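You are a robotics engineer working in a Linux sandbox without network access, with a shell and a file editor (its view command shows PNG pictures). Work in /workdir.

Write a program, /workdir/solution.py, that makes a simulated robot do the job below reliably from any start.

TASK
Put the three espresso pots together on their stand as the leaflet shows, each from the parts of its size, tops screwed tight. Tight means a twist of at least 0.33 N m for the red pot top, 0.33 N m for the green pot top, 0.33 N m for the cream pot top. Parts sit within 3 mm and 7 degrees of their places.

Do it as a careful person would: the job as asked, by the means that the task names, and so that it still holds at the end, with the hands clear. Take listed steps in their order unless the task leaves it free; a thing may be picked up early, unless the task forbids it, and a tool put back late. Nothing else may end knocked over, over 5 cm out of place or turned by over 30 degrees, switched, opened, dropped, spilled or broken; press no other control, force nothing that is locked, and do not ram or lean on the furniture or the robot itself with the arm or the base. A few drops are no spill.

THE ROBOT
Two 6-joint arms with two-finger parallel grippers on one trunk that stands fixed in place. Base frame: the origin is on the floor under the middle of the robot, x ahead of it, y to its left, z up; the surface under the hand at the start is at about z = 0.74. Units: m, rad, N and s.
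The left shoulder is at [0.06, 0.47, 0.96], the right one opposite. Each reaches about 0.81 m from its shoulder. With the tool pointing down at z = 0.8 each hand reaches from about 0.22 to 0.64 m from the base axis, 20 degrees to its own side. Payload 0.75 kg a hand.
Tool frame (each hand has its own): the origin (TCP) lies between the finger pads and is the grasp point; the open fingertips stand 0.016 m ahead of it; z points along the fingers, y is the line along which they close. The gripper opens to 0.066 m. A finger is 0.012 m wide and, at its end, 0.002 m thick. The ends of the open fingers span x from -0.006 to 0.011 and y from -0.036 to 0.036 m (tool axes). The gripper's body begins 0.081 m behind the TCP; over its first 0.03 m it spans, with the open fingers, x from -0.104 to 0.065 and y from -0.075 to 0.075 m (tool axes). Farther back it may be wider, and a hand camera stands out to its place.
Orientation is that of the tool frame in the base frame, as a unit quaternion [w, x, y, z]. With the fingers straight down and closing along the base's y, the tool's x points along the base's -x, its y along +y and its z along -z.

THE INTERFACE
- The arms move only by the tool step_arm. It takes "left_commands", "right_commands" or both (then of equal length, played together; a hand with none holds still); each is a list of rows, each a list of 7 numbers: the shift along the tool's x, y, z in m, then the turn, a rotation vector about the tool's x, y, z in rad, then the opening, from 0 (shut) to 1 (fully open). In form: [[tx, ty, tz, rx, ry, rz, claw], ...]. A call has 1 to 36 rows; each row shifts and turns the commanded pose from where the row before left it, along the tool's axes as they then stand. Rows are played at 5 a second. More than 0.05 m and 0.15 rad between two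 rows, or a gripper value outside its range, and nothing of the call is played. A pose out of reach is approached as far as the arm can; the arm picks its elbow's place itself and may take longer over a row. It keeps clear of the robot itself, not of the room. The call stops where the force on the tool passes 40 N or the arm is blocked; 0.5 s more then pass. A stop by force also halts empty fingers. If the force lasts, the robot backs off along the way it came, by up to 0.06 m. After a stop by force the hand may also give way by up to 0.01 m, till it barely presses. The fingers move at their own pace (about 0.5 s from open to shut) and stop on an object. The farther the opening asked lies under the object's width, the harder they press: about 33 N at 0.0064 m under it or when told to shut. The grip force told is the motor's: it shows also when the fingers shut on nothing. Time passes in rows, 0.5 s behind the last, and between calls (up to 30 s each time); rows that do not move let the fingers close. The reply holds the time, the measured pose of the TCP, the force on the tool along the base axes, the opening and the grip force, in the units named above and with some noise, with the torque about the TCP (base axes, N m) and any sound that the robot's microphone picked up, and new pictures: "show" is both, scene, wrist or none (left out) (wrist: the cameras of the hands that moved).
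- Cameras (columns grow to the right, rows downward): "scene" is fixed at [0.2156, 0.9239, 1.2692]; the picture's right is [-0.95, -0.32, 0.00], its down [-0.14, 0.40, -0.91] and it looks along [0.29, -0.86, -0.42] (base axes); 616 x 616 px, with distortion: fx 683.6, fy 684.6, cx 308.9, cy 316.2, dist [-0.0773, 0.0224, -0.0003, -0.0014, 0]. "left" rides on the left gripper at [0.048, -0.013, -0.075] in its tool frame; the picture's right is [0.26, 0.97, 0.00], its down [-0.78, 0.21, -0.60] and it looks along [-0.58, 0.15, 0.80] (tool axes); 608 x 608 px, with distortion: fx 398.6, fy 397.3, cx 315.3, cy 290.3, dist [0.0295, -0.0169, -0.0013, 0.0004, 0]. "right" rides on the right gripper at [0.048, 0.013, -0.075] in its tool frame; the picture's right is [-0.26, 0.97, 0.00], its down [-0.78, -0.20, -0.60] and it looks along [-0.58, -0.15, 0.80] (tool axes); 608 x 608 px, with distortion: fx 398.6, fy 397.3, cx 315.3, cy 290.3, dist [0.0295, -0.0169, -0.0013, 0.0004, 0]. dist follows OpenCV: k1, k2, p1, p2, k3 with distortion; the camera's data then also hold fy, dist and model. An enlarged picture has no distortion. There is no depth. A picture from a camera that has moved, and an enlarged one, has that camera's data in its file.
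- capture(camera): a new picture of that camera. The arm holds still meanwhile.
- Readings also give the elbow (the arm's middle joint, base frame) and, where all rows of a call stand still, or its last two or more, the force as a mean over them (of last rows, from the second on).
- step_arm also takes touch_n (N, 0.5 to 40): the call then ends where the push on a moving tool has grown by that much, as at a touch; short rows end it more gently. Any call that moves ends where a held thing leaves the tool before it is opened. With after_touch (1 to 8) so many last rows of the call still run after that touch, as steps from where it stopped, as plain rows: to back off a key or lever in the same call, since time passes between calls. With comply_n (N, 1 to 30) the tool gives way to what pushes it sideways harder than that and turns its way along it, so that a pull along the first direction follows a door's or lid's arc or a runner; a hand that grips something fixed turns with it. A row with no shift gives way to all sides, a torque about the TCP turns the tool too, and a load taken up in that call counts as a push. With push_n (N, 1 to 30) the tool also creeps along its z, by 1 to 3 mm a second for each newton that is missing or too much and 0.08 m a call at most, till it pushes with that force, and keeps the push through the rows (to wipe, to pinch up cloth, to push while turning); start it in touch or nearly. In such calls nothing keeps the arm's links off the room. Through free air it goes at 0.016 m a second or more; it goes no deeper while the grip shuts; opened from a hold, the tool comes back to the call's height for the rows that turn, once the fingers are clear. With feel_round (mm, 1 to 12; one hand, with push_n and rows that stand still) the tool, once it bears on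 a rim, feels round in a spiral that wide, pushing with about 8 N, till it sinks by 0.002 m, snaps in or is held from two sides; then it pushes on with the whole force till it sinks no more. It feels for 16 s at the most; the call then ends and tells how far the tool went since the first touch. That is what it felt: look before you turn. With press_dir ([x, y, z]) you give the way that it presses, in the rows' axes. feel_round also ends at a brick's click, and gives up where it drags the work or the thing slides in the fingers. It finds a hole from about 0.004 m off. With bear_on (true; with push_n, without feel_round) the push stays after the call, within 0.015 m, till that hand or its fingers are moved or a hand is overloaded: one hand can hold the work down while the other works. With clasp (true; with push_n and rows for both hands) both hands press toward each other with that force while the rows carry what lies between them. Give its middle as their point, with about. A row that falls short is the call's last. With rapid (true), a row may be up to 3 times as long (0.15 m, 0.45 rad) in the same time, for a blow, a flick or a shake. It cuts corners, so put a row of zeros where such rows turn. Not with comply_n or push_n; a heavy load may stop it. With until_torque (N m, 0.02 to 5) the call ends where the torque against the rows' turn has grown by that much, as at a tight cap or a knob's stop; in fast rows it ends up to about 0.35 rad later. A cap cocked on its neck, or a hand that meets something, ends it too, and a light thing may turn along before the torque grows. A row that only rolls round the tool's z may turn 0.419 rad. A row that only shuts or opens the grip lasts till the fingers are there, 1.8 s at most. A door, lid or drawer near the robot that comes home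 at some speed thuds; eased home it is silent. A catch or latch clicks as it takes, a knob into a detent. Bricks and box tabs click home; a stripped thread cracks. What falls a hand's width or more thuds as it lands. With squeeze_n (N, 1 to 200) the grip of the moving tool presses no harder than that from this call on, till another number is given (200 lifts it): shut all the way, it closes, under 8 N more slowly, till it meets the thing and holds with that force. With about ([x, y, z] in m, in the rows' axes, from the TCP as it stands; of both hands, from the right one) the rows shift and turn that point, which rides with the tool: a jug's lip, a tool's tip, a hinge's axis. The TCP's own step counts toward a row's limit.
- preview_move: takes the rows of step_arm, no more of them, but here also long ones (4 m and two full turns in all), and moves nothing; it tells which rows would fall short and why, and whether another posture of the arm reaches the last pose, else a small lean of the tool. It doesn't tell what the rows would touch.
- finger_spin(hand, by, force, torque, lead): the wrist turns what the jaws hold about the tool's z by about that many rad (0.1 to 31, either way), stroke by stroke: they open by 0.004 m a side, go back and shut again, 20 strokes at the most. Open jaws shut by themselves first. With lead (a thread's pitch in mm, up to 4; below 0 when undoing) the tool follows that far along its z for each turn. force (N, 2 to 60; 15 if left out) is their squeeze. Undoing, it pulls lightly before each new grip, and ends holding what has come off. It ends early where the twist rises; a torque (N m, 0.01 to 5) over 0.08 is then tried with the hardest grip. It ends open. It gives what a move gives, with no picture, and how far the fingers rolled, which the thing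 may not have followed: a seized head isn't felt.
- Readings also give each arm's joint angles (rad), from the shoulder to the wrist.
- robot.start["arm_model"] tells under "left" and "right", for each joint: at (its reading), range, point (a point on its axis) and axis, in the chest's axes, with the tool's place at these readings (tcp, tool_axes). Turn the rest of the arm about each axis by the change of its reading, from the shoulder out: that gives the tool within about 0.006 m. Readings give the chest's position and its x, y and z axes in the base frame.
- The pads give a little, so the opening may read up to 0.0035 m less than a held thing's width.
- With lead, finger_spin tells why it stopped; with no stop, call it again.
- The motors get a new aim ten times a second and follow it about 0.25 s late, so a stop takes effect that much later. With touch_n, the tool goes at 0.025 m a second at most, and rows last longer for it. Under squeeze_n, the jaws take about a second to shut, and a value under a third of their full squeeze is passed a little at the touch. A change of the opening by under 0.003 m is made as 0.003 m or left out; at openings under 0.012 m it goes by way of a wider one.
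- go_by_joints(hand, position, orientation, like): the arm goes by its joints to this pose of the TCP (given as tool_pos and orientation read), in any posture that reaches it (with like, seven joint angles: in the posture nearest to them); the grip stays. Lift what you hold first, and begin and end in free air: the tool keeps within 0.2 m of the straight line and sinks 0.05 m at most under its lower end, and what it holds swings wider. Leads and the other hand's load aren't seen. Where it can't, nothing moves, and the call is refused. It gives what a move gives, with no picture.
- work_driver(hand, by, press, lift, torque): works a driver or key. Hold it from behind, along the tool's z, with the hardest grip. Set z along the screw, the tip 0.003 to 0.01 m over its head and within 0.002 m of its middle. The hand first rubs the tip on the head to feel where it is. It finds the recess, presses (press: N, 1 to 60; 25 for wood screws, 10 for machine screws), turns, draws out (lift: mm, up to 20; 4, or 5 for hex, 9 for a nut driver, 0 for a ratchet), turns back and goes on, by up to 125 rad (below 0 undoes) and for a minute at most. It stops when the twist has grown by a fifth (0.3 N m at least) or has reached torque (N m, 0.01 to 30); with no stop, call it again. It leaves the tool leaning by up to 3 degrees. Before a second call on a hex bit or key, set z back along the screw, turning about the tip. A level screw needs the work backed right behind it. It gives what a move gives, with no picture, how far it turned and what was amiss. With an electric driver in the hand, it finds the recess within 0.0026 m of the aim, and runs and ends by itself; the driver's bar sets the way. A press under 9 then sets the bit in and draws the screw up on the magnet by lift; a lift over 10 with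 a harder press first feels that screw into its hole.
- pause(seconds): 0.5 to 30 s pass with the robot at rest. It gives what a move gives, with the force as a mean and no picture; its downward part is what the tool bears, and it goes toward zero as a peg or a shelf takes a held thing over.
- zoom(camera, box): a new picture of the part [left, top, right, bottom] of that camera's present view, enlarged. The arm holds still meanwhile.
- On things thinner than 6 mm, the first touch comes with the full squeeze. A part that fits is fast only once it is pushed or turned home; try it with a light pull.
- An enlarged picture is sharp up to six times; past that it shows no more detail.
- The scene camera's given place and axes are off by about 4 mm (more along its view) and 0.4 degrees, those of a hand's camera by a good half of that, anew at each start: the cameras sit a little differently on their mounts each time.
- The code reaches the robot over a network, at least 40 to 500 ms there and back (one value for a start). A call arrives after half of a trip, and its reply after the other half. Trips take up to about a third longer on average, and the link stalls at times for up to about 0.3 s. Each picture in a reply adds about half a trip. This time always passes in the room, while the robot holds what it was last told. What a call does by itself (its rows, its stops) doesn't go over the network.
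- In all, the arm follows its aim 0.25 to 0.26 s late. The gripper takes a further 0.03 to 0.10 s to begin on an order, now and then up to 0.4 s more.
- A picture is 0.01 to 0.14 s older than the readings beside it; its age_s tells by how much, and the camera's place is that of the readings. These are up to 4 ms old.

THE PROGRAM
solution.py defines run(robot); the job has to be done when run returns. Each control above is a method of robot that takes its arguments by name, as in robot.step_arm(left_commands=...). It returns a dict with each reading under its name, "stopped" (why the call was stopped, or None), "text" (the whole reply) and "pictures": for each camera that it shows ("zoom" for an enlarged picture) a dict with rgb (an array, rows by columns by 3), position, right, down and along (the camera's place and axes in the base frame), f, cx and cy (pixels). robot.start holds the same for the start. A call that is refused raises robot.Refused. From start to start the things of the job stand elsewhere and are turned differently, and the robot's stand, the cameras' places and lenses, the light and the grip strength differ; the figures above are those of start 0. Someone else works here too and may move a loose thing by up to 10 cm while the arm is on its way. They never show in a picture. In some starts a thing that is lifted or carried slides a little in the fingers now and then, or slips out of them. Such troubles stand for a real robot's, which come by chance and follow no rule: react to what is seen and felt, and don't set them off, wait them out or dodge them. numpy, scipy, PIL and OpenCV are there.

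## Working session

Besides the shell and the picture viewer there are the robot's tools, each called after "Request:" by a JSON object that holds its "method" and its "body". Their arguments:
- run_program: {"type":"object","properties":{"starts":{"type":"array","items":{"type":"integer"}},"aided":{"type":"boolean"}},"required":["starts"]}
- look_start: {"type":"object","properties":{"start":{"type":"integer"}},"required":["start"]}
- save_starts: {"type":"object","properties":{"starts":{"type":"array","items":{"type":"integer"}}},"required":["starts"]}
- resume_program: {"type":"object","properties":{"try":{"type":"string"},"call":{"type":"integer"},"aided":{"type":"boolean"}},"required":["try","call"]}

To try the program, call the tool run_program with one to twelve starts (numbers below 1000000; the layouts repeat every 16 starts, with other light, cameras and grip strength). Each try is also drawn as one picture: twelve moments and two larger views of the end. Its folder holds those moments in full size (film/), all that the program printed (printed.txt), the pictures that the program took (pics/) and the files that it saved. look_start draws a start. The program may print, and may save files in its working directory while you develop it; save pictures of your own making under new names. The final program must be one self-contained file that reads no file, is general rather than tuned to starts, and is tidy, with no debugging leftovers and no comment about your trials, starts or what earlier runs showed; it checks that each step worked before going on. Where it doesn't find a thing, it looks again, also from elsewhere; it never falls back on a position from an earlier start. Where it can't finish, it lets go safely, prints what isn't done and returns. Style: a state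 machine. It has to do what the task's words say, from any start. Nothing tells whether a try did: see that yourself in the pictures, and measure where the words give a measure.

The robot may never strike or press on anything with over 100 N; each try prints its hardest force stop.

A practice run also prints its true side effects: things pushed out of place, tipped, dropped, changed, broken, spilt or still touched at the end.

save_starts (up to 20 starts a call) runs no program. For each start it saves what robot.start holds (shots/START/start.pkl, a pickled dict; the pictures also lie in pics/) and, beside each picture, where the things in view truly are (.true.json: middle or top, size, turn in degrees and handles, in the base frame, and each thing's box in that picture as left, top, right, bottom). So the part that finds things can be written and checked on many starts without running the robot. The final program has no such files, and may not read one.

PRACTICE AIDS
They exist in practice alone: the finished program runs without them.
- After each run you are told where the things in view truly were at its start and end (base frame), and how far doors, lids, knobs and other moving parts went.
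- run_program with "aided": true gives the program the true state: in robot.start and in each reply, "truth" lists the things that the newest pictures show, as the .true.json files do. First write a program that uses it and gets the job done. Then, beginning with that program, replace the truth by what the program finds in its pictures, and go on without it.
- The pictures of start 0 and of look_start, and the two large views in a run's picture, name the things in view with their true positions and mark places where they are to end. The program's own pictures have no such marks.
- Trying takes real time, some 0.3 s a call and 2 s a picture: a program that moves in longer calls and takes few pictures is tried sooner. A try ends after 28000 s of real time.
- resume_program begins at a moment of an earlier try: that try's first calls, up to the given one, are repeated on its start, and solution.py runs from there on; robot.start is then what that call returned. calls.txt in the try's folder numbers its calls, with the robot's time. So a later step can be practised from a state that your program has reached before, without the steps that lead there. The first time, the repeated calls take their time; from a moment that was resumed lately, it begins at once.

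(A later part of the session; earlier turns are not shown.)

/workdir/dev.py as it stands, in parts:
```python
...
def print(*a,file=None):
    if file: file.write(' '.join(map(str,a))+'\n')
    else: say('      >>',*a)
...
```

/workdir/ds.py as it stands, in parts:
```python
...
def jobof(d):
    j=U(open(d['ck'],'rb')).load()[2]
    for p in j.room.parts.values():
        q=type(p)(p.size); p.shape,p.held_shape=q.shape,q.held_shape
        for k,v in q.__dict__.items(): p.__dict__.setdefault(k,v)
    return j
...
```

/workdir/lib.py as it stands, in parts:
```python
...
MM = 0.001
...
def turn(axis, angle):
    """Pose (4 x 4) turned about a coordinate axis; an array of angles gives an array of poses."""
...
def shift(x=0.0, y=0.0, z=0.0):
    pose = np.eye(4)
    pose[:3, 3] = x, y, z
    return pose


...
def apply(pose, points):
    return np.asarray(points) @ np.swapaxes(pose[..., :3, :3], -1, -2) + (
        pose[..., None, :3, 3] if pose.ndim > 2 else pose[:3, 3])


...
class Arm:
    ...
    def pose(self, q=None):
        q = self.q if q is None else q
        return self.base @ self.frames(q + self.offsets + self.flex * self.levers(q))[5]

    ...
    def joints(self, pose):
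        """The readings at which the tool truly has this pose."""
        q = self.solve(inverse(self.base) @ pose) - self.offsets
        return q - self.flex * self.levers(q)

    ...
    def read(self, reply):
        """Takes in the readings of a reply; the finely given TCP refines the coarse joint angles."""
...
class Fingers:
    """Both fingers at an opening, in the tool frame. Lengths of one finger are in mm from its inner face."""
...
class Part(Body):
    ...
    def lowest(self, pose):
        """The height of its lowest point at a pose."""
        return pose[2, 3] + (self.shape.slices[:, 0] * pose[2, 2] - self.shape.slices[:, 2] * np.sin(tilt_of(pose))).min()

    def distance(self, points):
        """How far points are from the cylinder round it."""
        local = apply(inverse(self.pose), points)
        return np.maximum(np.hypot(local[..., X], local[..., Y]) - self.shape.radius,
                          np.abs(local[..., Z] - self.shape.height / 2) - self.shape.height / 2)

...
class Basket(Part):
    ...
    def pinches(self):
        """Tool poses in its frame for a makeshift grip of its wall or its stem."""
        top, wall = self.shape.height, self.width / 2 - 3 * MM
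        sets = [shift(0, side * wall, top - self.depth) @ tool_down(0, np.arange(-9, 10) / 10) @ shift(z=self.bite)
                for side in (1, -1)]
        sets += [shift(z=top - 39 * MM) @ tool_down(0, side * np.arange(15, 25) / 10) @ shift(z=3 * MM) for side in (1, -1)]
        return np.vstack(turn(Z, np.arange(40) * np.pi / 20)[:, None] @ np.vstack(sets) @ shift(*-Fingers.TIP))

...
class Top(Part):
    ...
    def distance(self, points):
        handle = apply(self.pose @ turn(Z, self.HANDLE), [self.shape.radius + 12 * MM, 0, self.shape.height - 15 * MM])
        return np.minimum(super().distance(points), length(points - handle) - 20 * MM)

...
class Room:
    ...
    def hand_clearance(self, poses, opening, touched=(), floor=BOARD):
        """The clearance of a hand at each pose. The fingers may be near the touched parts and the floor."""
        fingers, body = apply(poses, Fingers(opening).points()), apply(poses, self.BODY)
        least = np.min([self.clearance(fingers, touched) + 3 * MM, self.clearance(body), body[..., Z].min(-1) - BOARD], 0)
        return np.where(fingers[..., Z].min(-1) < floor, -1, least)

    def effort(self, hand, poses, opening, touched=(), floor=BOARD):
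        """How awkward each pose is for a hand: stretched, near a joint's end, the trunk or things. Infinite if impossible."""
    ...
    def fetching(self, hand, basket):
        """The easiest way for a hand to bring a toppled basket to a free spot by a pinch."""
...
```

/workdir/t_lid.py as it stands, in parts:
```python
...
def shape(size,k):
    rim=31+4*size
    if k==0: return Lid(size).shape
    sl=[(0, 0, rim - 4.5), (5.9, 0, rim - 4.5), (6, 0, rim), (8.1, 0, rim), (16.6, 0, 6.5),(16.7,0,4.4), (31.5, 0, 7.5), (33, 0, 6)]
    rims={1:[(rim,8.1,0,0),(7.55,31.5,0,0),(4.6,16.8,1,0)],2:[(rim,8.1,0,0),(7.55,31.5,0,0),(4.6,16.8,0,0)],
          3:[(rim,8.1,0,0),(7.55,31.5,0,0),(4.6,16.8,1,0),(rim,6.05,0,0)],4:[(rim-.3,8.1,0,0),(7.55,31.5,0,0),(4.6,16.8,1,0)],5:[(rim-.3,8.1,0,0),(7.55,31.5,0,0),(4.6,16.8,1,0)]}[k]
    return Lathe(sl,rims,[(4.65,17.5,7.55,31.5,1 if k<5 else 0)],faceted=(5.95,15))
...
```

```bash
cd /workdir; python3 fo.py 057_start105 244 246 306 308 317 328; grep -n "pinches" -A32 src/42_parts.py | head -80; grep -n "def fetching" -A30 src/60_plan.py
```

```text
200:    def pinches(self):
201-        """Tool poses in its frame for a makeshift grip of its wall or its stem."""
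202-        top, wall = self.shape.height, self.width / 2 - 3 * MM
203-        sets = [shift(0, side * wall, top - self.depth) @ tool_down(0, np.arange(-9, 10) / 10) @ shift(z=self.bite)
204-                for side in (1, -1)]
205-        sets += [shift(z=top - 39 * MM) @ tool_down(0, side * np.arange(15, 25) / 10) @ shift(z=3 * MM) for side in (1, -1)]
206-        return np.vstack(turn(Z, np.arange(40) * np.pi / 20)[:, None] @ np.vstack(sets) @ shift(*-Fingers.TIP))
207-
208-    def genuine(self, pose, view, hiders):
209-        """An empty boiler has much the same rims, but no sieve within them."""
210-        grain = self.grain(pose, self.nose + 1.5 * MM, view, [*hiders, Body(self.shape, pose)])
211-        return len(grain) < 40 or np.percentile(grain, 70) > 0.095
212-
213-
214-class Gasket(Part):
215-    LIFTS, LEAST, PATCH, SLACK, OFF_CENTRE, TIPS = (0, 8, 15), 0.45, (0.91,), 1.5, 3, range(-30, 31, 10)
216-    ENTRY, SAG, INSERT, RESTS_ON, level = 5.5, 2.6, True, Basket, -3 * MM
217-    PLAY = 0.003, 0.001, 0.003, 0.1, 0.1, 0.1
218-
219-    def __init__(self, size):
220-        """In the fingers it may be brighter or darker than what is behind it."""
221-        super().__init__(size)
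222-        outer, inner = (rim[0] for rim in self.shape.rims)
223-        self.held_shape = Lathe([(0.7, inner, outer), (3.2, inner, outer)],
224-                                [(radius, z, 0, 0) for z in (3.2, 0.75) for radius in (outer, inner)])
225-
226-    def form(self, wider, taller):
227-        outer = 22.5 + wider
228-        self.width, self.depth = 4.5 * MM, 2.7 * MM
229-        return Lathe([(0, outer - 4.5, outer), (3.5, outer - 4.5, outer)], [(outer, 3.3, -1, 0), (outer - 4.5, 3.3, 1, 0)])
230-
231-    def grasps(self, pitch):
232-        """It is taken by its wall, so that it stays round."""
145:    def fetching(self, hand, basket):
146-        """The easiest way for a hand to bring a toppled basket to a free spot by a pinch."""
147-        pinches, low, opening = basket.pinches(), basket.lowest(basket.pose), basket.PINCH * MM
148-        poses = basket.pose @ pinches
149-        cost = self.effort(hand, poses, opening, [basket], low - 2 * MM) + basket.unease(poses, 0.15, 0.3)
150-        lie = shift(*-apply(basket.pose, basket.middle)[:2], -low) @ basket.pose
151-        places = np.vstack([spot @ turn(Z, SPINS) @ lie for spot in self.spots(basket)])
152-        further = self.effort(hand, places @ pinches[cost.argmin()], opening, [basket], TABLE - 4 * MM)
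153-        return Transfer(cost.min() + further.min(), hand, pinches[cost.argmin()], places[further.argmin()], False)
154-
155-    def strokes(self, hands, top):
156-        """The easiest way to turn a top with the fingers spread inside its rim."""
157-        ways = []
158-        for hand, lean, aside in itertools.product(hands, np.arange(0, 0.9, 0.05), (0, -0.2, 0.2)):
159-            way = Strokes(0, hand, hand.heading_to(top.pose[:3, 3]) + aside, lean, np.clip(0.2 / (lean + 0.01), 0.42, 0.9))
160-            cost = self.effort(hand, top.spread(way, np.linspace(-1, 1, 5)), top.span, self.pot(top.size))
161-            ways.append(way._replace(cost=cost.max() + 0.6 * lean ** 2 + abs(aside)))
162-        return min(ways, key=lambda way: way.cost)
163-
164-    def pinch(self, hand, boiler, way, back):
165-        """The effort and tool pose of the easiest pinch of a boiler's neck, along a way and so far back from its middle."""
166-        found = []
167-        for pitch in np.arange(-4, 10) / 10:
168-            poses = shift(z=5.5 * MM) @ boiler.pose @ boiler.grasps(pitch)[0]
169-            poses[:, :3, 3] -= back * np.cross(poses[:, :3, Y], [0, 0, 1])
170-            cost = self.effort(hand, poses, FULL_OPENING, self.pot(boiler.size))
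171-            cost += (pitch - 0.25 * (back > 0)) ** 2 + 6 * (1 - np.abs(poses[:, :2, Y] @ way))
172-            found.append((cost.min(), poses[cost.argmin()]))
173-        return min(found, key=lambda one: one[0])
174-
175-    def sweep(self, hand, basket, way):
```

View /workdir/v/a.png

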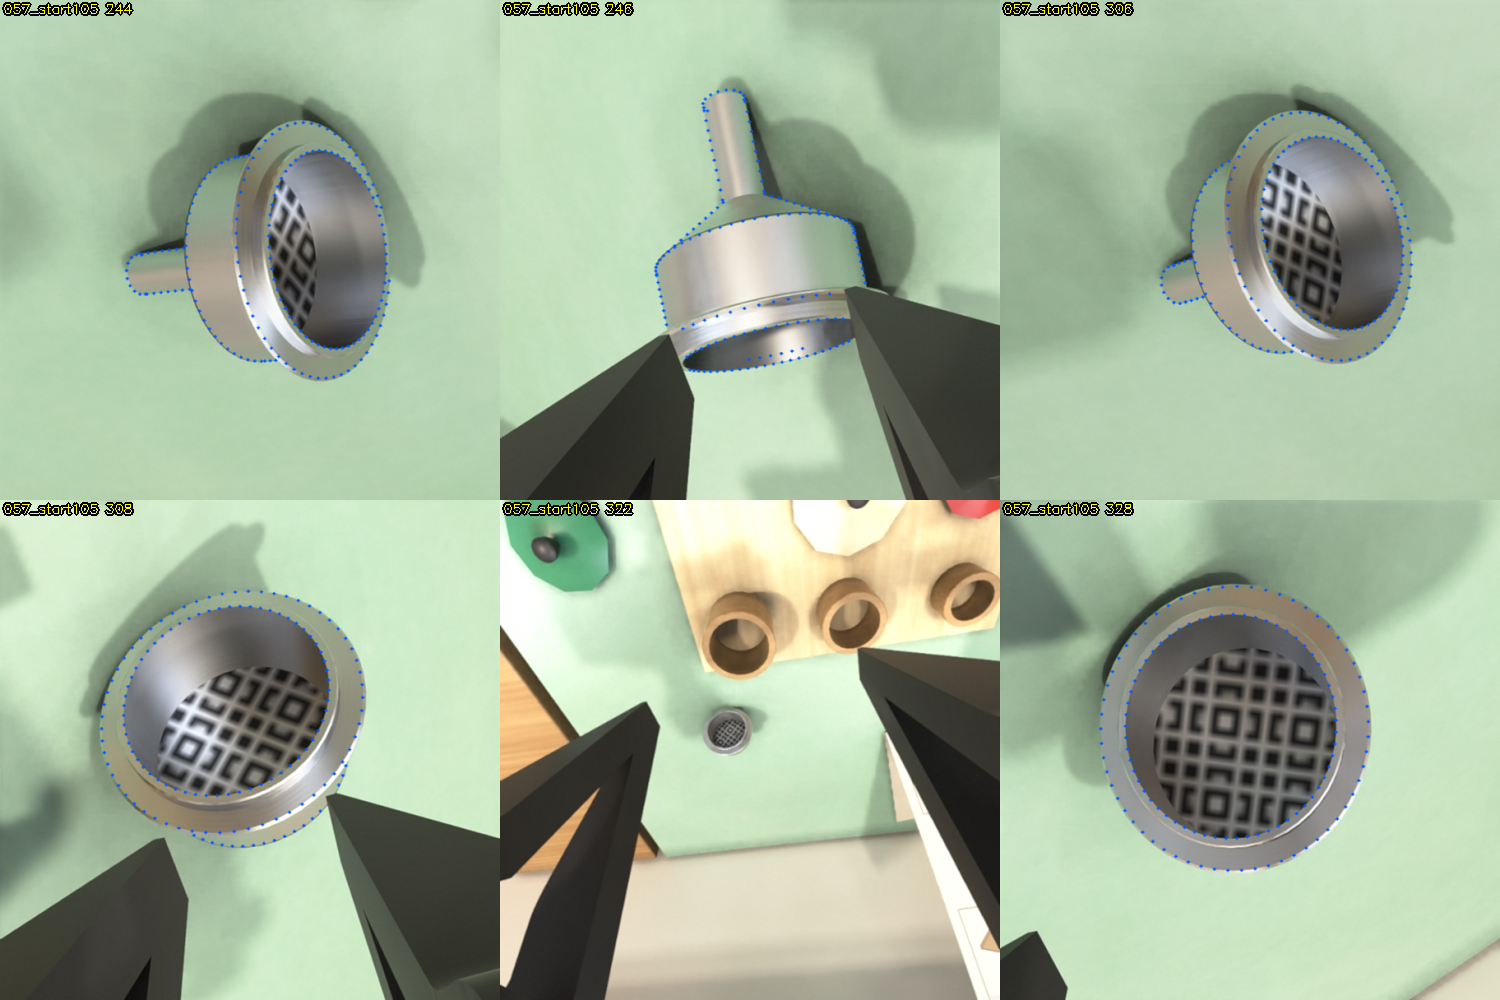

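```bash
cd /workdir; python3 - <<'E'
import json
for l in open('runs/057_start105/log.jsonl'):
    d=json.loads(l)
    if d.get('n') in (247,248,249,250,251,252,309,310,311,312,313,314,315,316):
        print({k:(v if not isinstance(v,list) else [round(x,4) if isinstance(x,float) else x for x in v][:8]) for k,v in d.items() if k not in('truth','text')})
E
sed -n 140,212p src/42_parts.py
```

```text
{'stopped': None, 'time_s': 428.8, 'left_tool_pos': [0.2987, 0.479, 1.0288], 'left_orientation': [0.008, 0.006, 0.999, 0.033], 'left_force': [3.6, -0.7, -0.1], 'left_wrist_torque': [0.05, -0.03, 0.01], 'left_opening': 0.066, 'left_grasp_force': 0.0, 'left_joint angles': [0.017, -0.403, 0.0, 2.079, -0.066, 1.45, 0.012], 'left_elbow': [-0.0029, 0.471, 1.2588], 'right_tool_pos': [0.7306, -0.3327, 0.8051], 'right_orientation': [-0.188, 0.759, -0.553, 0.287], 'right_force': [3.2, 0.6, 4.4], 'right_wrist_torque': [0.02, 0.24, -0.09], 'right_opening': 0.023, 'right_grasp_force': 0.1, 'right_joint angles': [0.26, 0.995, 0.0, 0.972, -0.396, 0.534, -1.347], 'right_elbow': [0.335, -0.3969, 1.074], "right joints allow a turn about the tool's z of": [4.363, -1.745], 'n': 247, 'call': 'step_arm', 'kw': {'right_commands': 6}}
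{'stopped': None, 'time_s': 430.2, 'left_tool_pos': [0.2986, 0.479, 1.0289], 'left_orientation': [0.008, 0.006, 0.999, 0.033], 'left_force': [3.0, -0.9, -0.4], 'left_wrist_torque': [0.01, 0.0, -0.01], 'left_opening': 0.066, 'left_grasp_force': 0.0, 'left_joint angles': [0.017, -0.403, 0.0, 2.079, -0.066, 1.45, 0.012], 'left_elbow': [-0.0029, 0.471, 1.2588], 'right_tool_pos': [0.7324, -0.3298, 0.7929], 'right_orientation': [-0.193, 0.757, -0.555, 0.288], 'right_force': [-16.9, -4.7, 10.3], 'right_wrist_torque': [-0.08, 0.57, -0.13], 'right_opening': 0.0223, 'right_grasp_force': 0.1, 'right_joint angles': [0.262, 1.023, 0.0, 0.963, -0.415, 0.508, -1.319], 'right_elbow': [0.3372, -0.3951, 1.0661], "right joints allow a turn about the tool's z of": [4.363, -1.745], 'n': 248, 'call': 'step_arm', 'kw': {'right_commands': 3}}
{'stopped': None, 'time_s': 431.2, 'left_tool_pos': [0.2986, 0.479, 1.0289], 'left_orientation': [0.009, 0.006, 0.999, 0.033], 'left_force': [2.7, -0.6, -0.6], 'left_wrist_torque': [0.04, -0.07, -0.01], 'left_opening': 0.066, 'left_grasp_force': 0.1, 'left_joint angles': [0.017, -0.405, 0.0, 2.079, -0.066, 1.45, 0.012], 'left_elbow': [-0.0029, 0.471, 1.2588], 'right_tool_pos': [0.7327, -0.3277, 0.7891], 'right_orientation': [-0.193, 0.755, -0.554, 0.291], 'right_force': [-5.7, 0.6, 10.2], 'right_wrist_torque': [-0.14, 0.52, -0.23], 'right_opening': 0.022, 'right_grasp_force': 0.1, 'right_joint angles': [0.267, 1.033, 0.0, 0.958, -0.438, 0.503, -1.293], 'right_elbow': [0.338, -0.3939, 1.0631], "right joints allow a turn about the tool's z of": [4.363, -1.745], 'n': 249, 'call': 'step_arm', 'kw': {'right_commands': 1}}
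{'stopped': None, 'time_s': 432.2, 'left_tool_pos': [0.2986, 0.479, 1.0289], 'left_orientation': [0.009, 0.006, 0.999, 0.033], 'left_force': [2.9, 0.1, 0.5], 'left_wrist_torque': [0.02, -0.03, 0.04], 'left_opening': 0.066, 'left_grasp_force': 0.0, 'left_joint angles': [0.017, -0.405, 0.0, 2.079, -0.066, 1.45, 0.012], 'left_elbow': [-0.0029, 0.471, 1.2588], 'right_tool_pos': [0.7328, -0.3273, 0.7895], 'right_orientation': [-0.193, 0.756, -0.553, 0.293], 'right_force': [24.5, 6.0, -5.3], 'right_wrist_torque': [-0.1, 0.34, -0.05], 'right_opening': 0.0223, 'right_grasp_force': 0.1, 'right_joint angles': [0.269, 1.031, 0.0, 0.96, -0.445, 0.501, -1.29], 'right_elbow': [0.338, -0.3929, 1.0629], "right joints allow a turn about the tool's z of": [4.363, -1.745], 'n': 250, 'call': 'step_arm', 'kw': {'right_commands': 1}}
{'stopped': None, 'time_s': 434.3, 'left_tool_pos': [0.2986, 0.479, 1.029], 'left_orientation': [0.009, 0.006, 0.999, 0.033], 'left_force': [2.6, 0.4, -0.5], 'left_wrist_torque': [0.05, -0.04, 0.01], 'left_opening': 0.066, 'left_grasp_force': 0.1, 'left_joint angles': [0.017, -0.405, 0.0, 2.079, -0.066, 1.45, 0.012], 'left_elbow': [-0.0029, 0.471, 1.2588], 'right_tool_pos': [0.7482, -0.3301, 0.779], 'right_orientation': [-0.189, 0.759, -0.551, 0.292], 'right_force': [-32.0, -7.7, 17.0], 'right_wrist_torque': [-0.05, 0.97, 0.15], 'right_opening': 0.0228, 'right_grasp_force': 0.0, 'right_joint angles': [0.258, 1.126, 0.0, 0.805, -0.386, 0.56, -1.37], 'right_elbow': [0.3471, -0.394, 1.036], "right joints allow a turn about the tool's z of": [4.363, -1.571], 'n': 251, 'call': 'step_arm', 'kw': {'right_commands': 7}}
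{'stopped': 'stopped in row 1 (right hand): the force on the tool passed its limit at 40 N (the readings are from after the stop); the commanded pose is now the measured one', 'time_s': 435.8, 'left_tool_pos': [0.2986, 0.4788, 1.029], 'left_orientation': [0.009, 0.005, 0.999, 0.033], 'left_force': [1.0, 1.3, 0.6], 'left_wrist_torque': [-0.09, -0.03, -0.02], 'left_opening': 0.066, 'left_grasp_force': 0.0, 'left_joint angles': [0.019, -0.405, 0.0, 2.079, -0.068, 1.452, 0.016], 'left_elbow': [-0.0029, 0.471, 1.2588], 'right_tool_pos': [0.7494, -0.3292, 0.7803], 'right_orientation': [-0.191, 0.759, -0.548, 0.295], 'right_force': [14.7, 6.0, 2.9], 'right_wrist_torque': [-0.07, 0.86, -0.1], 'right_opening': 0.023, 'right_grasp_force': 0.1, 'right_joint angles': [0.258, 1.126, 0.0, 0.801, -0.393, 0.555, -1.368], 'right_elbow': [0.3471, -0.3939, 1.0351], "right joints allow a turn about the tool's z of": [4.363, -1.571], 'stops so far': '1, the hardest at 40 N', 'stopped in row 1 (right hand)': 'the force on the tool passed its limit at 40 N (the readings are from after the stop); the commanded pose is now the measured one', 'n': 252, 'call': 'step_arm', 'kw': {'right_commands': 1}}
{'stopped': None, 'time_s': 548.5, 'left_tool_pos': [0.2992, 0.4791, 1.0273], 'left_orientation': [0.005, 0.006, 0.999, 0.033], 'left_force': [4.3, 0.4, 1.5], 'left_wrist_torque': [-0.02, -0.07, -0.03], 'left_opening': 0.066, 'left_grasp_force': 0.2, 'left_joint angles': [0.017, -0.396, 0.0, 2.079, -0.068, 1.45, 0.014], 'left_elbow': [-0.0011, 0.4711, 1.26], 'right_tool_pos': [0.7363, -0.3423, 0.8032], 'right_orientation': [0.223, 0.562, 0.762, 0.232], 'right_force': [1.9, 1.5, 4.1], 'right_wrist_torque': [-0.13, 0.3, 0.03], 'right_opening': 0.022, 'right_grasp_force': 0.1, 'right_joint angles': [0.19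, 1.014, 0.0, 0.918, -0.019, 0.555, 1.473], 'right_elbow': [0.341, -0.4161, 1.0679], "right joints allow a turn about the tool's z of": [1.571, -4.538], 'stops so far': '1, the hardest at 40 N', 'n': 309, 'call': 'step_arm', 'kw': {'right_commands': 4}}
{'stopped': None, 'time_s': 549.8, 'left_tool_pos': [0.2992, 0.4791, 1.0273], 'left_orientation': [0.005, 0.006, 0.999, 0.033], 'left_force': [4.8, 0.2, 0.7], 'left_wrist_torque': [-0.05, -0.02, 0.0], 'left_opening': 0.066, 'left_grasp_force': 0.1, 'left_joint angles': [0.017, -0.396, 0.0, 2.079, -0.068, 1.45, 0.014], 'left_elbow': [-0.0011, 0.4711, 1.26], 'right_tool_pos': [0.7379, -0.3412, 0.7909], 'right_orientation': [0.226, 0.563, 0.759, 0.236], 'right_force': [-19.0, -4.7, 9.0], 'right_wrist_torque': [0.0, 0.51, -0.01], 'right_opening': 0.0215, 'right_grasp_force': 0.0, 'right_joint angles': [0.19, 1.038, 0.0, 0.918, -0.023, 0.52, 1.48], 'right_elbow': [0.3442, -0.415, 1.0609], "right joints allow a turn about the tool's z of": [1.571, -4.538], 'stops so far': '1, the hardest at 40 N', 'n': 310, 'call': 'step_arm', 'kw': {'right_commands': 3}}
{'stopped': None, 'time_s': 550.8, 'left_tool_pos': [0.2991, 0.4791, 1.0274], 'left_orientation': [0.005, 0.006, 0.999, 0.033], 'left_force': [4.0, -1.0, -0.8], 'left_wrist_torque': [0.0, -0.08, 0.0], 'left_opening': 0.066, 'left_grasp_force': 0.1, 'left_joint angles': [0.017, -0.398, 0.0, 2.079, -0.068, 1.45, 0.014], 'left_elbow': [-0.0011, 0.4711, 1.26], 'right_tool_pos': [0.7392, -0.3408, 0.7899], 'right_orientation': [0.227, 0.561, 0.759, 0.238], 'right_force': [-17.1, -2.8, 11.0], 'right_wrist_torque': [-0.02, 0.67, -0.03], 'right_opening': 0.0212, 'right_grasp_force': 0.0, 'right_joint angles': [0.192, 1.044, 0.0, 0.913, -0.023, 0.515, 1.48], 'right_elbow': [0.3439, -0.415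, 1.059], "right joints allow a turn about the tool's z of": [1.571, -4.538], 'stops so far': '1, the hardest at 40 N', 'n': 311, 'call': 'step_arm', 'kw': {'right_commands': 1}}
{'stopped': None, 'time_s': 551.8, 'left_tool_pos': [0.2991, 0.4791, 1.0274], 'left_orientation': [0.005, 0.005, 0.999, 0.033], 'left_force': [3.3, -0.5, -1.0], 'left_wrist_torque': [-0.02, -0.04, 0.01], 'left_opening': 0.066, 'left_grasp_force': 0.0, 'left_joint angles': [0.017, -0.398, 0.0, 2.079, -0.068, 1.45, 0.014], 'left_elbow': [-0.0011, 0.4711, 1.26], 'right_tool_pos': [0.7395, -0.3405, 0.7903], 'right_orientation': [0.228, 0.561, 0.759, 0.24], 'right_force': [8.7, 1.8, -2.5], 'right_wrist_torque': [0.01, -0.26, 0.02], 'right_opening': 0.0217, 'right_grasp_force': 0.1, 'right_joint angles': [0.192, 1.044, 0.0, 0.913, -0.023, 0.511, 1.48], 'right_elbow': [0.3439, -0.415, 1.059], "right joints allow a turn about the tool's z of": [1.571, -4.538], 'stops so far': '1, the hardest at 40 N', 'n': 312, 'call': 'step_arm', 'kw': {'right_commands': 1}}
{'stopped': None, 'time_s': 554.2, 'left_tool_pos': [0.299, 0.4793, 1.0273], 'left_orientation': [0.005, 0.005, 0.999, 0.034], 'left_force': [4.2, -0.1, -0.1], 'left_wrist_torque': [-0.04, -0.04, -0.02], 'left_opening': 0.066, 'left_grasp_force': 0.0, 'left_joint angles': [0.017, -0.398, 0.0, 2.079, -0.068, 1.45, 0.014], 'left_elbow': [-0.0011, 0.4711, 1.26], 'right_tool_pos': [0.7539, -0.3365, 0.7776], 'right_orientation': [0.227, 0.557, 0.762, 0.239], 'right_force': [-27.8, -5.2, 12.7], 'right_wrist_torque': [-0.24, 0.63, -0.13], 'right_opening': 0.022, 'right_grasp_force': 0.0, 'right_joint angles': [0.192, 1.147, 0.0, 0.747, -0.014, 0.579, 1.463], 'right_elbow': [0.3521, -0.4129, 1.029], "right joints allow a turn about the tool's z of": [1.571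, -4.538], 'stops so far': '1, the hardest at 40 N', 'n': 313, 'call': 'step_arm', 'kw': {'right_commands': 8}}
{'stopped': None, 'time_s': 555.2, 'left_tool_pos': [0.299, 0.4793, 1.0273], 'left_orientation': [0.005, 0.005, 0.999, 0.034], 'left_force': [3.7, 0.7, 0.1], 'left_wrist_torque': [-0.06, 0.02, 0.01], 'left_opening': 0.066, 'left_grasp_force': 0.0, 'left_joint angles': [0.017, -0.398, 0.0, 2.079, -0.068, 1.45, 0.014], 'left_elbow': [-0.0011, 0.4711, 1.26], 'right_tool_pos': [0.755, -0.3378, 0.7775], 'right_orientation': [0.231, 0.562, 0.759, 0.236], 'right_force': [3.6, 1.7, 18.5], 'right_wrist_torque': [-0.61, 1.91, -0.21], 'right_opening': 0.022, 'right_grasp_force': 0.0, 'right_joint angles': [0.194, 1.15, 0.0, 0.74, -0.037, 0.579, 1.491], 'right_elbow': [0.353, -0.413, 1.0281], "right joints allow a turn about the tool's z of": [1.571, -4.538], 'stops so far': '1, the hardest at 40 N', 'n': 314, 'call': 'step_arm', 'kw': {'right_commands': 1}}
{'stopped': None, 'time_s': 556.2, 'left_tool_pos': [0.299, 0.4793, 1.0273], 'left_orientation': [0.005, 0.005, 0.999, 0.034], 'left_force': [3.3, -0.9, -0.5], 'left_wrist_torque': [0.0, -0.02, -0.03], 'left_opening': 0.066, 'left_grasp_force': 0.1, 'left_joint angles': [0.017, -0.398, 0.0, 2.079, -0.068, 1.452, 0.014], 'left_elbow': [-0.0011, 0.4711, 1.26], 'right_tool_pos': [0.7544, -0.3378, 0.7785], 'right_orientation': [0.231, 0.562, 0.759, 0.236], 'right_force': [-6.9, -1.9, -2.5], 'right_wrist_torque': [-0.03, -0.16, 0.02], 'right_opening': 0.022, 'right_grasp_force': 0.1, 'right_joint angles': [0.194, 1.145, 0.0, 0.75, -0.037, 0.574, 1.491], 'right_elbow': [0.3521, -0.4129, 1.03], "right joints allow a turn about the tool's z of": [1.571, -4.538], 'stops so far': '1, the hardest at 40 N', 'n': 315, 'call': 'step_arm',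 'kw': {'right_commands': 1}}
{'stopped': None, 'time_s': 557.8, 'left_tool_pos': [0.2989, 0.4793, 1.0274], 'left_orientation': [0.005, 0.005, 0.999, 0.034], 'left_force': [2.7, -0.6, -0.9], 'left_mean force': [3.18, 0.01, -0.32], 'left_wrist_torque': [-0.01, -0.01, -0.03], 'left_opening': 0.066, 'left_grasp_force': 0.1, 'left_joint angles': [0.017, -0.398, 0.0, 2.079, -0.068, 1.452, 0.014], 'left_elbow': [-0.0021, 0.4709, 1.2599], 'right_tool_pos': [0.7545, -0.3379, 0.7788], 'right_orientation': [0.233, 0.561, 0.759, 0.237], 'right_force': [4.7, 0.4, -1.5], 'right_mean force': [5.93, 1.18, -1.31], 'right_wrist_torque': [0.02, -0.19, 0.06], 'right_opening': 0.0, 'right_grasp_force': 4.5, 'right_joint angles': [0.194, 1.141, 0.0, 0.754, -0.04, 0.569, 1.492], 'right_elbow': [0.352, -0.413, 1.0313], "right joints allow a turn about the tool's z of": [1.571, -4.538], 'stops so far': '1, the hardest at 40 N', 'n': 316, 'call': 'step_arm', 'kw': {'right_commands': 1, 'squeeze_n': 15}}
        """Its poses at all the slants that it may have after a fall, with its middle at the origin."""
        tilts = (0, 14, 28, 45) + (66, 86, 106, 130, 155, 180) * bool(self.TOPPLED)
        return [turn(Z, heading) @ turn(Y, tilt) @ turn(Z, -heading) @ shift(*-self.middle) for tilt in np.array(tilts) * DEG
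                for heading in np.linspace(0, 2 * np.pi, int(18 * np.sin(tilt)) + 1, endpoint=False)]

    def rim(self, pose):
        return apply(pose, [0, 0, self.shape.rims[0][1] * MM])

    def done(self):
        return self.placed and self.tight

    def overlies(self, pose, other):
        """Whether it would lie on top of the other part at this pose, and not so evenly as to be mistaken for it."""
        offset = self.rim(pose) - other.rim(other.pose)
        return offset[Z] > -3 * MM and length(offset) > 5 * MM

    def clashes(self, pose, other):
        """Whether it would be in the other part's place at this pose."""
        apart = length((apply(pose, self.middle) - apply(other.pose, other.middle))[:2])
        return apart < 0.7 * (self.shape.radius + other.shape.radius) and not self.nests(other)

    def nests(self, other):
        return {type(self), type(other)} == {Cup, Basket}

    def grasps(self, pitch):
        """Sets of like tool poses in the part's frame. The pads touch it at a depth under its top, a bite behind their tips."""
        pad = Fingers.TIP + [2 * MM * np.sin(2 * pitch), 0, -self.bite]
        return [turn(Z, SPINS) @ shift(z=self.shape.height - self.depth) @ tool_down(0, pitch) @ shift(*-pad)]


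class Boiler(Part):
    TOPPLED, SQUEEZE, ENTRY, SLACK, CLEAR, AIMS = (101,), 20, 9, 5.5, 0.55, (0.7, 2.2, -1, 1)

    def form(self, wider, taller):
        neck, base, top = 22.5 + wider, 32 + wider, 50 + taller
        bore, collar = neck - 4.5, neck + 2.5
        self.width, self.depth, self.bite = (2 * neck + 0.3) * MM, 2.5 * MM, 5.5 * MM
        return Lathe([(0, 0, base), (2.5, 0, base), (top - 14.1, bore, neck + 1.6), (top - 14, bore, collar),
                      (top - 10.5, bore, collar), (top - 10, bore, collar - 0.6), (top - 9.9, bore, neck),
                      (top - 0.6, bore, neck), (top, bore, neck - 0.65)],
                     [(bore, top, 1, 0), (neck, top - 0.6, 0, 0), (collar, top - 10.5, 0, 0), (base, 2.5, 0, 0)],
                     faceted=(-1, top - 14.05), ribs=[(base + 0.05, 2.5, neck + 1.65, top - 14.1)])


class Basket(Part):
    LIFTS, TOPPLED, LEAST, SQUEEZE = (0, 8, 11), (64, 76), 0.4, 10
    ENTRY, INSERT, RESTS_ON, PITCHES, AWKWARD = 19, True, Boiler, np.r_[np.arange(-18, 19) / 10, 0.85, 0.95], 0.7
    HOOKS, HOLD, TIPPY, TIPS = (16, 21), 20, True, range(-21, 22, 7)
    PINCH = 23                          # the opening before a pinch of its wall or its stem

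    def form(self, wider, taller):
        flange, cup, top = 21.75 + wider, 17.25 + wider, 46 + taller
        bore, floor, neck = cup - 1.3, top - 20.1, top - 32
        self.width, self.depth, self.bite = 2 * flange * MM, 4 * MM, 7 * MM
        self.level, self.nose = (4 - top) * MM, floor * MM
        return Lathe([(0, 0, 4.5), (neck, 0, 4.5), (floor, 0, cup), (floor + 0.1, bore, cup), (top - 4.1, bore, cup - 0.1),
                      (top - 4, bore, flange), (top - 3.1, bore, flange), (top - 3, bore, cup - 0.1), (top, bore, cup - 0.1)],
                     [(cup - 1.55, top, 1, 0), (flange - 0.2, top - 3.1, 0, 0), (cup, floor, 0, 0), (4.5, 0, 0, 0)],
                     [(4.5, 0, 4.5, neck, 0), (4.5, neck, cup, floor, 0), (cup, floor, cup, top - 5, 0)])

    def pinches(self):
        """Tool poses in its frame for a makeshift grip of its wall or its stem."""
        top, wall = self.shape.height, self.width / 2 - 3 * MM
        sets = [shift(0, side * wall, top - self.depth) @ tool_down(0, np.arange(-9, 10) / 10) @ shift(z=self.bite)
                for side in (1, -1)]
        sets += [shift(z=top - 39 * MM) @ tool_down(0, side * np.arange(15, 25) / 10) @ shift(z=3 * MM) for side in (1, -1)]
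        return np.vstack(turn(Z, np.arange(40) * np.pi / 20)[:, None] @ np.vstack(sets) @ shift(*-Fingers.TIP))

    def genuine(self, pose, view, hiders):
        """An empty boiler has much the same rims, but no sieve within them."""
        grain = self.grain(pose, self.nose + 1.5 * MM, view, [*hiders, Body(self.shape, pose)])
        return len(grain) < 40 or np.percentile(grain, 70) > 0.095
```

```bash
cd /workdir; sed -n 1,145p src/60_plan.py; cat src/50_hand.py | sed -n 1,60p; cat k12.py
```

```text
# ---------------------------------------------------------------- planning

Transfer = namedtuple("Transfer", "cost hand grasp place final")
Strokes = namedtuple("Strokes", "cost hand heading lean half")


def box_points(*spans):
    """Points on the faces of a box given in mm."""
    axes = [np.linspace(low, high, int((high - low) / 28) + 2) for low, high in spans]
    return np.array([point for point in itertools.product(*axes) if any(map(tuple.__contains__, spans, point))]) * MM


class Room:
    """Where everything is, and how well a hand can work there."""

    WALL, RACK, TALLEST, DETOUR = 0.88, 0.53, TABLE + 85 * MM, 1.8
    TRUNK = np.array([0.24, 0.3, 0.885])    # the corner of the room that a wrist leaves to the robot's body
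    BODY = np.vstack([box_points((-24, 30), (-76, 76), (-104, -72)), box_points((45, 65), (-26, 26), (-92, -67)),
                      box_points((-110, -45), (-30, 30), (-142, -92)), box_points((-38, 36), (-38, 38), (-220, -125))])

    def __init__(self):
        self.stand, self.seats, self.leaflet, self.bare, self.left_end = None, [], None, [], 0.58
        self.parts = {(kind, size): kind(size) for kind in STEPS + (Cup,) for size in range(3)}

    def known(self, *without):
        return [part for part in self.parts.values() if part.pose is not None and part not in without]

    def pot(self, size):
        """The parts of a pot that are in their places, from the bottom up."""
        return [self.parts[kind, size] for kind in STEPS if self.parts[kind, size].placed]

    def suspect(self, size):
        """The uppermost part of a pot, if it may have been disturbed."""
        return next((part for part in self.pot(size)[-1:] if part.suspect), None)

    def on_pot(self, part):
        """Whether a loose part lies on top of its pot."""
        return (part.pose is not None and part.lowest(part.pose) > TABLE + 30 * MM
                and length((part.rim(part.pose) - self.seats[part.size].pose[:3, 3])[:2]) < 45 * MM)

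    def set_stand(self, pose):
        self.stand = pose
        self.seats = [Body(ring, pose @ shift(*seat)) for ring, seat in zip(Stand.RINGS, Stand.SEATS)]

    def seat_of(self, part):
        return self.parts[part.RESTS_ON, part.size] if part.RESTS_ON else self.seats[part.size]

    def place_of(self, part):
        """Where a part belongs: upright, on the axis of what takes it."""
        seat = self.seat_of(part)
        return shift(*apply(seat.pose, [0, 0, seat.shape.height])) @ shift(z=part.level) @ turn(Z, yaw_of(seat.pose))

    def clearance(self, points, without=()):
        """The least distance from each set of points to the wall, the rack beside the table, the leaflet and the parts."""
        least = np.minimum(self.WALL - points[..., X], np.maximum(self.left_end - points[..., Y], self.RACK - points[..., X])).min(-1)
        if self.leaflet is not None:
            x, y, z = np.moveaxis(apply(inverse(self.leaflet @ Leaflet.FACE), points), -1, 0)
            least = np.minimum(least, np.max([-x, np.abs(y) - Leaflet.HALF_WIDTH, z - Leaflet.HEIGHT], 0).min(-1))
        for part in self.known(*without):
            close = (length(points - part.pose[:3, 3]) < 0.14).any(-1)
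            if close.any():
                least[close] = np.minimum(least[close], part.distance(points[close]).min(-1))
        return least

    def hand_clearance(self, poses, opening, touched=(), floor=BOARD):
        """The clearance of a hand at each pose. The fingers may be near the touched parts and the floor."""
        fingers, body = apply(poses, Fingers(opening).points()), apply(poses, self.BODY)
        least = np.min([self.clearance(fingers, touched) + 3 * MM, self.clearance(body), body[..., Z].min(-1) - BOARD], 0)
        return np.where(fingers[..., Z].min(-1) < floor, -1, least)

    def effort(self, hand, poses, opening, touched=(), floor=BOARD):
        """How awkward each pose is for a hand: stretched, near a joint's end, the trunk or things. Infinite if impossible."""
        q = hand.joints(np.stack([poses, shift(z=30 * MM) @ poses]))
        margin, cost = hand.margin(q).min(0), np.full(len(poses), np.inf)
        able = margin > -0.01
        if able.any():
            gap = self.hand_clearance(poses[able], opening, touched, floor)
            cramped = (np.abs(apply(poses[able], [[0, 0, -HAND]])[:, 0]) < self.TRUNK).all(-1)
            cost[able] = (10 * cramped + 3 * np.maximum(1.3 - q[0, able, 2], 0) ** 2 + np.interp(margin[able], (-0.01, 0.04, 0.25), (5, 0.42, 0))
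                          + 0.03 * length(q[0, able, 3::2]) + 0.02 * length((q[0, able] - hand.q)[:, 3::2])
                          + np.interp(gap / MM, (-7, -2, 4, 16), (30, 8, 0.75, 0), left=np.inf))
        return cost

    def taking(self, hand, part, pose, grasps):
        """The effort of each grasp (in the part's frame) of a part at a pose."""
        touched = [part] + [other for other in self.pot(part.size) if length(other.pose[:2, 3] - pose[:2, 3]) < 20 * MM]
        poses, floor = pose @ grasps, min(part.lowest(pose) - 2 * MM, BOARD + 8 * MM)
        return self.effort(hand, poses, part.width + 14 * MM, touched, floor) + 0.2 * part.unease(poses, 0.15, 0.3)

    def snags(self, part, poses):
        """The cost of the fingertips running into a part's pot, as they close at each tool pose."""
        ends = apply(poses, np.vstack([Fingers(part.width + gap * MM).ends() for gap in (0, 4, 9, 14)]))
        depths = [other.shape.depths(apply(inverse(other.pose), ends)).max(-1) for other in self.pot(part.size)]
        return np.interp(np.max(depths, 0) / MM, (-1.5, 3.5), (0, 3)) if depths and self.on_pot(part) else 0

    def putting(self, hand, part, place, grasp, spins):
        """The least effort of bringing a part, held by a grasp, to a place, and the place turned accordingly."""
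        places = place @ turn(Z, spins)
        cost = self.taking(hand, part, place, turn(Z, spins) @ grasp)
        return cost.min(), places[cost.argmin()]

    def transfer(self, hand, part, pose, place, final, spins):
        """The easiest way for a hand to take a part from a pose to a place."""
        best, weight = Transfer(np.inf, hand, None, None, final), 1.5 if final else 1
        for pitch in sorted(part.PITCHES, key=abs):
            awkward = part.AWKWARD * pitch ** 2 + 0.2 * max(-pitch, 0)
            for grasps in part.grasps(pitch) if awkward < best.cost else ():
                cost = awkward + self.taking(hand, part, pose, grasps) + self.snags(part, pose @ grasps)
                if cost.min() < best.cost:
                    further, turned = self.putting(hand, part, place, grasps[cost.argmin()], spins)
                    if cost.min() + weight * further < best.cost:
                        best = Transfer(cost.min() + weight * further, hand, grasps[cost.argmin()], turned, final)
        return best

    def spots(self, part):
        """Free places, on the stand's deck or the bare table, at which a part can be set down on its way."""
        rings = np.array([ring.radius for ring in Stand.RINGS])
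        found = [self.stand @ shift(*spot) for spot in Stand.SPOTS
                 if not lying(part.pose) and (length(Stand.SEATS - spot) - rings).min() > part.shape.radius + 2 * MM]
        found = [pose for pose in found if not near(self.known(part), pose, 60 * MM)]
        for pose in self.bare:
            if len(found) < 8 and all(length(pose[:2, 3] - other[:2, 3]) > 0.07 for other in found):
                found += [] if near(self.known(part), pose, 0.11) else [pose]
        return found

    def route(self, hands, part):
        """The next transfer of a part: to its place; or to a spot, for a new grip or a look at what lies under it."""
        place = self.place_of(part)
        best = min((self.transfer(hand, part, part.pose, place, True, part.SPINS) for hand in hands), key=lambda way: way.cost)
        best, spots = best._replace(cost=best.cost + 20 * bool(self.suspect(part.size))), self.spots(part)
        stops = [(spot, part.SPINS) for spot in spots]
        if lying(part.pose):
            stops += [(spot @ turn(Z, spin) @ resting, [0])
                      for spot in spots[:4] for spin in SPINS[::2] for resting in part.restings()[:1]]
        detour = self.DETOUR + 0.5 * part.TIPPY
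        for stop, spins in stops if best.cost > detour + 0.5 else ():
            way = min((self.transfer(hand, part, part.pose, stop, False, spins) for hand in hands), key=lambda way: way.cost)
            for hand in hands if way.cost + detour < best.cost else ():
                cost = way.cost + detour + self.transfer(hand, part, way.place, place, True, part.SPINS).cost
                best = way._replace(cost=cost) if cost < best.cost else best
        return best

    def fetching(self, hand, basket):


# ---------------------------------------------------------------- an arm with its camera

class Hand(Arm):
    """An arm that looks with its camera."""

    def __init__(self, robot, side):
        super().__init__(robot, side)
        self.lens = robot.start["pictures"][side]
        self.sightings, self.parked, self.balance = [], False, np.ones(3)
        self.load, self.load_pose = None, None

    def look(self, at=None, radius=None):
        """A new view; enlarged to this radius round a point, if one is given."""
        camera = self.pose() @ self.mount
        if at is None:
            picture = self.robot.capture(camera=self.side)["pictures"][self.side]
        else:
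            whole = View(self.lens, camera)
            half = int(np.clip(radius * whole.scale(at), 60, whole.size.min() // 2))
            column, row = np.clip(whole.project(at), half, whole.size - half).astype(int).tolist()
            box = [column - half, row - half, column + half, row + half]
            picture = self.robot.zoom(camera=self.side, box=box)["pictures"]["zoom"]
        return self.view_of(picture)

    def view_of(self, picture):
        view = View(picture, self.pose() @ self.mount)
        view.hand, view.joints, view.balance = self, self.q.copy(), self.balance
        view.cover([apply(self.pose(), hull) for hull in Fingers(self.opening).hulls()])
        return view

    def points(self):
        """Points of the fingers and of what they hold, in the tool frame."""
        held = [apply(self.load_pose, self.load.points())] if self.load else []
        return np.vstack([Fingers(self.claw * FULL_OPENING if self.claw else self.opening).points()] + held)

    def find_mount(self, picture):
        """Corrects the camera's place on the gripper, and its colour cast, by how it sees the fingers."""
        fingers, view = Fingers(self.opening), View(picture, self.mount)
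        start = slid(fingers, np.eye(4), [view], 12 * MM)[0]
        fit = Fit(fingers, np.eye(4), [4 * MM] * 3 + [0.003] * 3, [view],
                  np.array([5, 4, 3, 2, 1, 0.6]) * MM, start=start)
        if fit.support > 0.6:
            self.mount = inverse(fit.pose) @ self.mount
        pixels = view.rgb[self.view_of(picture).covered > 0].astype(float)
        grey = pixels[pixels.sum(1) <= np.percentile(pixels.sum(1), 75)].mean(0)
        self.balance = Fingers.COLOUR * grey[1] / grey

    def facing(self, target, distance, orientation):
        """The tool pose in this orientation that has the target between the fingertips in the picture."""
        eye = self.mount[:3, 3]
        pose = orientation.copy()
        pose[:3, 3] = target - orientation[:3, :3] @ (eye + distance * unit(Fingers.TIP + [6 * MM, 0, 0] - eye))
        return pose

    def heading_to(self, point):
        return np.arctan2(point[1] - self.shoulder[1], point[0] - self.shoulder[0])


from ds import *
j=jobof(dict(ck='runs/056_start105/ck0325_inspect.pkl')); room=j.room; h=j.hands[1]
for size in (0,1):
  p=room.parts[Basket,size]; p.placed=False; p.failures=[]
  o=room.parts[Basket,1-size]; o.pose=None
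  for y in (-0.36,-0.5):
    print(p.name,y,'  alpha 0..330')
    for d in (0.68,0.70,0.72,0.74,0.76):
        row=''
        for a in range(0,360,30):
            x=0.06+np.sqrt(d*d-(y+0.47)**2); rest=p.restings()[0]
            p.pose=shift(x,y,TABLE)@turn(Z,h.heading_to([x,y])+a*DEG)@rest
            spot=room.spots(p)[0]
            c=min(room.transfer(h,p,p.pose,spot@turn(Z,s)@rest,False,[0]).cost for s in (0,np.pi))
            if c==np.inf: c=min(room.taking(h,p,p.pose,p.grasps(q)[0]).min() for q in p.PITCHES)
            f=room.fetching(h,p).cost
            row+=' %3s/%-3s'%tuple('-' if v==np.inf else '%.0f'%v for v in(c,f))
        print(' ',d,row)
```

```bash
cd /workdir; cat > k13.py <<'E'
from ds import *
import json
j=jobof(dict(ck='runs/057_start105/ck0306_fetch.pkl')); room=j.room; h=j.hands[1]
for s in range(3): c=room.parts[Cup,s]; print('cup',None if c.pose is None else c.pose[:3,3].round(4), c.shape.height, c.shape.radius)
p=room.parts[Basket,1]; print(p.pose.round(3))
w=room.fetching(h,p); print(w.cost); pose=p.pose@w.grasp; print(pose.round(3))
print('clear at grasp',room.hand_clearance(pose[None],23*MM,[p],p.lowest(p.pose)-2*MM), 'back',room.hand_clearance((pose@shift(z=-25*MM))[None],23*MM,[p],p.lowest(p.pose)-2*MM))
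for l in open('runs/057_start105/log.jsonl'):
    d=json.loads(l)
    if d.get('n') in (247,248,249,251,309,310,311,313,314):
        h.read(d); P=h.pose(); B=apply(P,room.BODY)
        c=room.parts[Cup,2]; dist=c.distance(B)
        fine=np.array(list(itertools.product(np.linspace(-24,30,10),(-76,76),np.linspace(-104,-72,7))))*MM
        print(d['n'],P[:3,3].round(4),'cup gap',dist.min().round(4),room.BODY[dist.argmin()],B[dist.argmin()].round(4),c.distance(apply(P,fine)).min().round(4), np.round(d['right_force']))
E
ls runs/057_start105/*.pkl | grep ck; python3 k13.py
```

```text
runs/057_start105/ck0242_inspect.pkl
runs/057_start105/ck0244_fetch.pkl
runs/057_start105/ck0252_recover.pkl
runs/057_start105/ck0256_approach.pkl
runs/057_start105/ck0256_choose.pkl
runs/057_start105/ck0258_take.pkl
runs/057_start105/ck0265_carry.pkl
runs/057_start105/ck0267_lower.pkl
runs/057_start105/ck0277_approach.pkl
runs/057_start105/ck0277_choose.pkl
runs/057_start105/ck0280_take.pkl
runs/057_start105/ck0292_carry.pkl
runs/057_start105/ck0295_lower.pkl
runs/057_start105/ck0301_verify.pkl
runs/057_start105/ck0303_choose.pkl
runs/057_start105/ck0303_inspect.pkl
runs/057_start105/ck0306_fetch.pkl
runs/057_start105/ck0316_recover.pkl
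runs/057_start105/ck0320_choose.pkl
runs/057_start105/ck0320_locate.pkl
runs/057_start105/ck0326_approach.pkl
runs/057_start105/ck0326_choose.pkl
runs/057_start105/ck0328_take.pkl
runs/057_start105/ck0335_carry.pkl
runs/057_start105/ck0338_lower.pkl
runs/057_start105/ck0345_verify.pkl
runs/057_start105/ck0347_choose.pkl
runs/057_start105/ck0347_end.pkl
cup [ 0.665 -0.178  0.747] 0.027 0.0192
cup [ 0.665 -0.266  0.747] 0.035 0.0232
cup [ 0.664 -0.354  0.747] 0.043000000000000003 0.0272
[[-0.554 -0.619 -0.557  0.797]
 [ 0.089 -0.709  0.699 -0.371]
 [-0.828  0.338  0.448  0.743]
 [ 0.     0.     0.     1.   ]]
20.446335126237173
[[-0.25   0.774  0.581  0.747]
 [ 0.966  0.243  0.092 -0.346]
 [-0.07   0.584 -0.808  0.76 ]
 [ 0.     0.     0.     1.   ]]
clear at grasp [-0.004] back [-0.005]
247 [ 0.726 -0.342  0.803] cup gap 0.0211 [-0.024  0.076 -0.072] [ 0.619 -0.338  0.809] 0.02 [3. 1. 4.]
248 [ 0.728 -0.339  0.791] cup gap 0.0116 [ 0.003  0.076 -0.072] [ 0.626 -0.36   0.801] 0.0118 [-17.  -5.  10.]
249 [ 0.728 -0.337  0.787] cup gap 0.011 [ 0.003  0.076 -0.072] [ 0.626 -0.358  0.797] 0.0108 [-6.  1. 10.]
251 [ 0.744 -0.339  0.777] cup gap -0.0023 [ 0.003  0.076 -0.072] [ 0.642 -0.361  0.788] -0.003 [-32.  -8.  17.]
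309 [ 0.731 -0.35   0.8  ] cup gap 0.022 [ 0.03  -0.076 -0.072] [ 0.623 -0.346  0.812] 0.022 [2. 2. 4.]
310 [ 0.732 -0.349  0.788] cup gap 0.0104 [ 0.003 -0.076 -0.072] [ 0.631 -0.371  0.8  ] 0.0097 [-19.  -5.   9.]
311 [ 0.734 -0.348  0.787] cup gap 0.0088 [ 0.003 -0.076 -0.072] [ 0.632 -0.37   0.799] 0.0082 [-17.  -3.  11.]
313 [ 0.748 -0.344  0.775] cup gap -0.0034 [ 0.003 -0.076 -0.072] [ 0.647 -0.367  0.787] -0.0045 [-28.  -5.  13.]
314 [ 0.75  -0.346  0.775] cup gap -0.0037 [ 0.003 -0.076 -0.072] [ 0.648 -0.367  0.786] -0.0049 [ 4.  2. 18.]
```

```bash
cd /workdir; cat > k14.py <<'E'
from ds import *
import time
for ck in ('runs/057_start105/ck0244_fetch.pkl','runs/057_start105/ck0306_fetch.pkl'):
  j=jobof(dict(ck=ck)); room=j.room; h=j.hands[1]; p=room.parts[Basket,1]
  base=p.pinches(); low=p.lowest(p.pose)
  for sl in (0,0.15,-0.15,0.3,-0.3,0.45,-0.45):
    t=time.time()
    g=base@shift(*Fingers.TIP)@shift(z=-4*MM)@turn(X,sl)@shift(z=4*MM)@shift(*-Fingers.TIP)
    P=p.pose@g; c=room.effort(h,P,23*MM,[p],low-2*MM); i=c.argmin()
    print(sl,c.min().round(1),i%58,room.hand_clearance(P[i][None],23*MM,[p],low-2*MM).round(4),h.joints(P[i]).round(2),round(time.time()-t,2))
E
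python3 k14.py
```

```text
0 11.5 18 [-0.001] [ 0.18  1.2   0.64  0.04  0.71 -1.83] 0.03
0.15 7.2 18 [0.] [ 0.17  1.17  0.72  0.08  0.65 -1.97] 0.02
-0.15 9.3 37 [-0.] [ 0.17  1.18  0.67  0.14  0.48 -1.63] 0.02
0.3 6.0 16 [0.001] [ 0.22  1.17  0.7  -0.22  0.69 -1.96] 0.03
-0.3 5.6 32 [0.002] [ 0.3   1.17  0.76 -0.91  0.55  0.01] 0.03
0.45 1.6 6 [0.005] [ 0.28  1.11  0.89 -0.91  0.47 -2.81] 0.03
-0.45 2.7 32 [0.003] [ 0.27  1.12  0.83 -0.74  0.45 -0.02] 0.03
0 20.3 18 [-0.004] [ 0.2   1.18  0.73 -0.03  0.58 -1.65] 0.02
0.15 19.2 16 [-0.004] [ 0.26  1.15  0.82 -0.48  0.51 -1.34] 0.02
-0.15 19.2 21 [-0.004] [ 0.25  1.15  0.82 -0.47  0.51  1.79] 0.02
0.3 6.5 17 [0.001] [ 0.21  1.18  0.69 -0.13  0.67 -1.88] 0.02
-0.3 7.4 33 [0.001] [ 0.3   1.19  0.74 -0.89  0.53 -0.07] 0.02
0.45 2.0 5 [0.004] [ 0.29  1.13  0.87 -0.96  0.46 -2.83] 0.03
-0.45 3.0 33 [0.003] [ 0.27  1.14  0.81 -0.74  0.45 -0.09] 0.03
```

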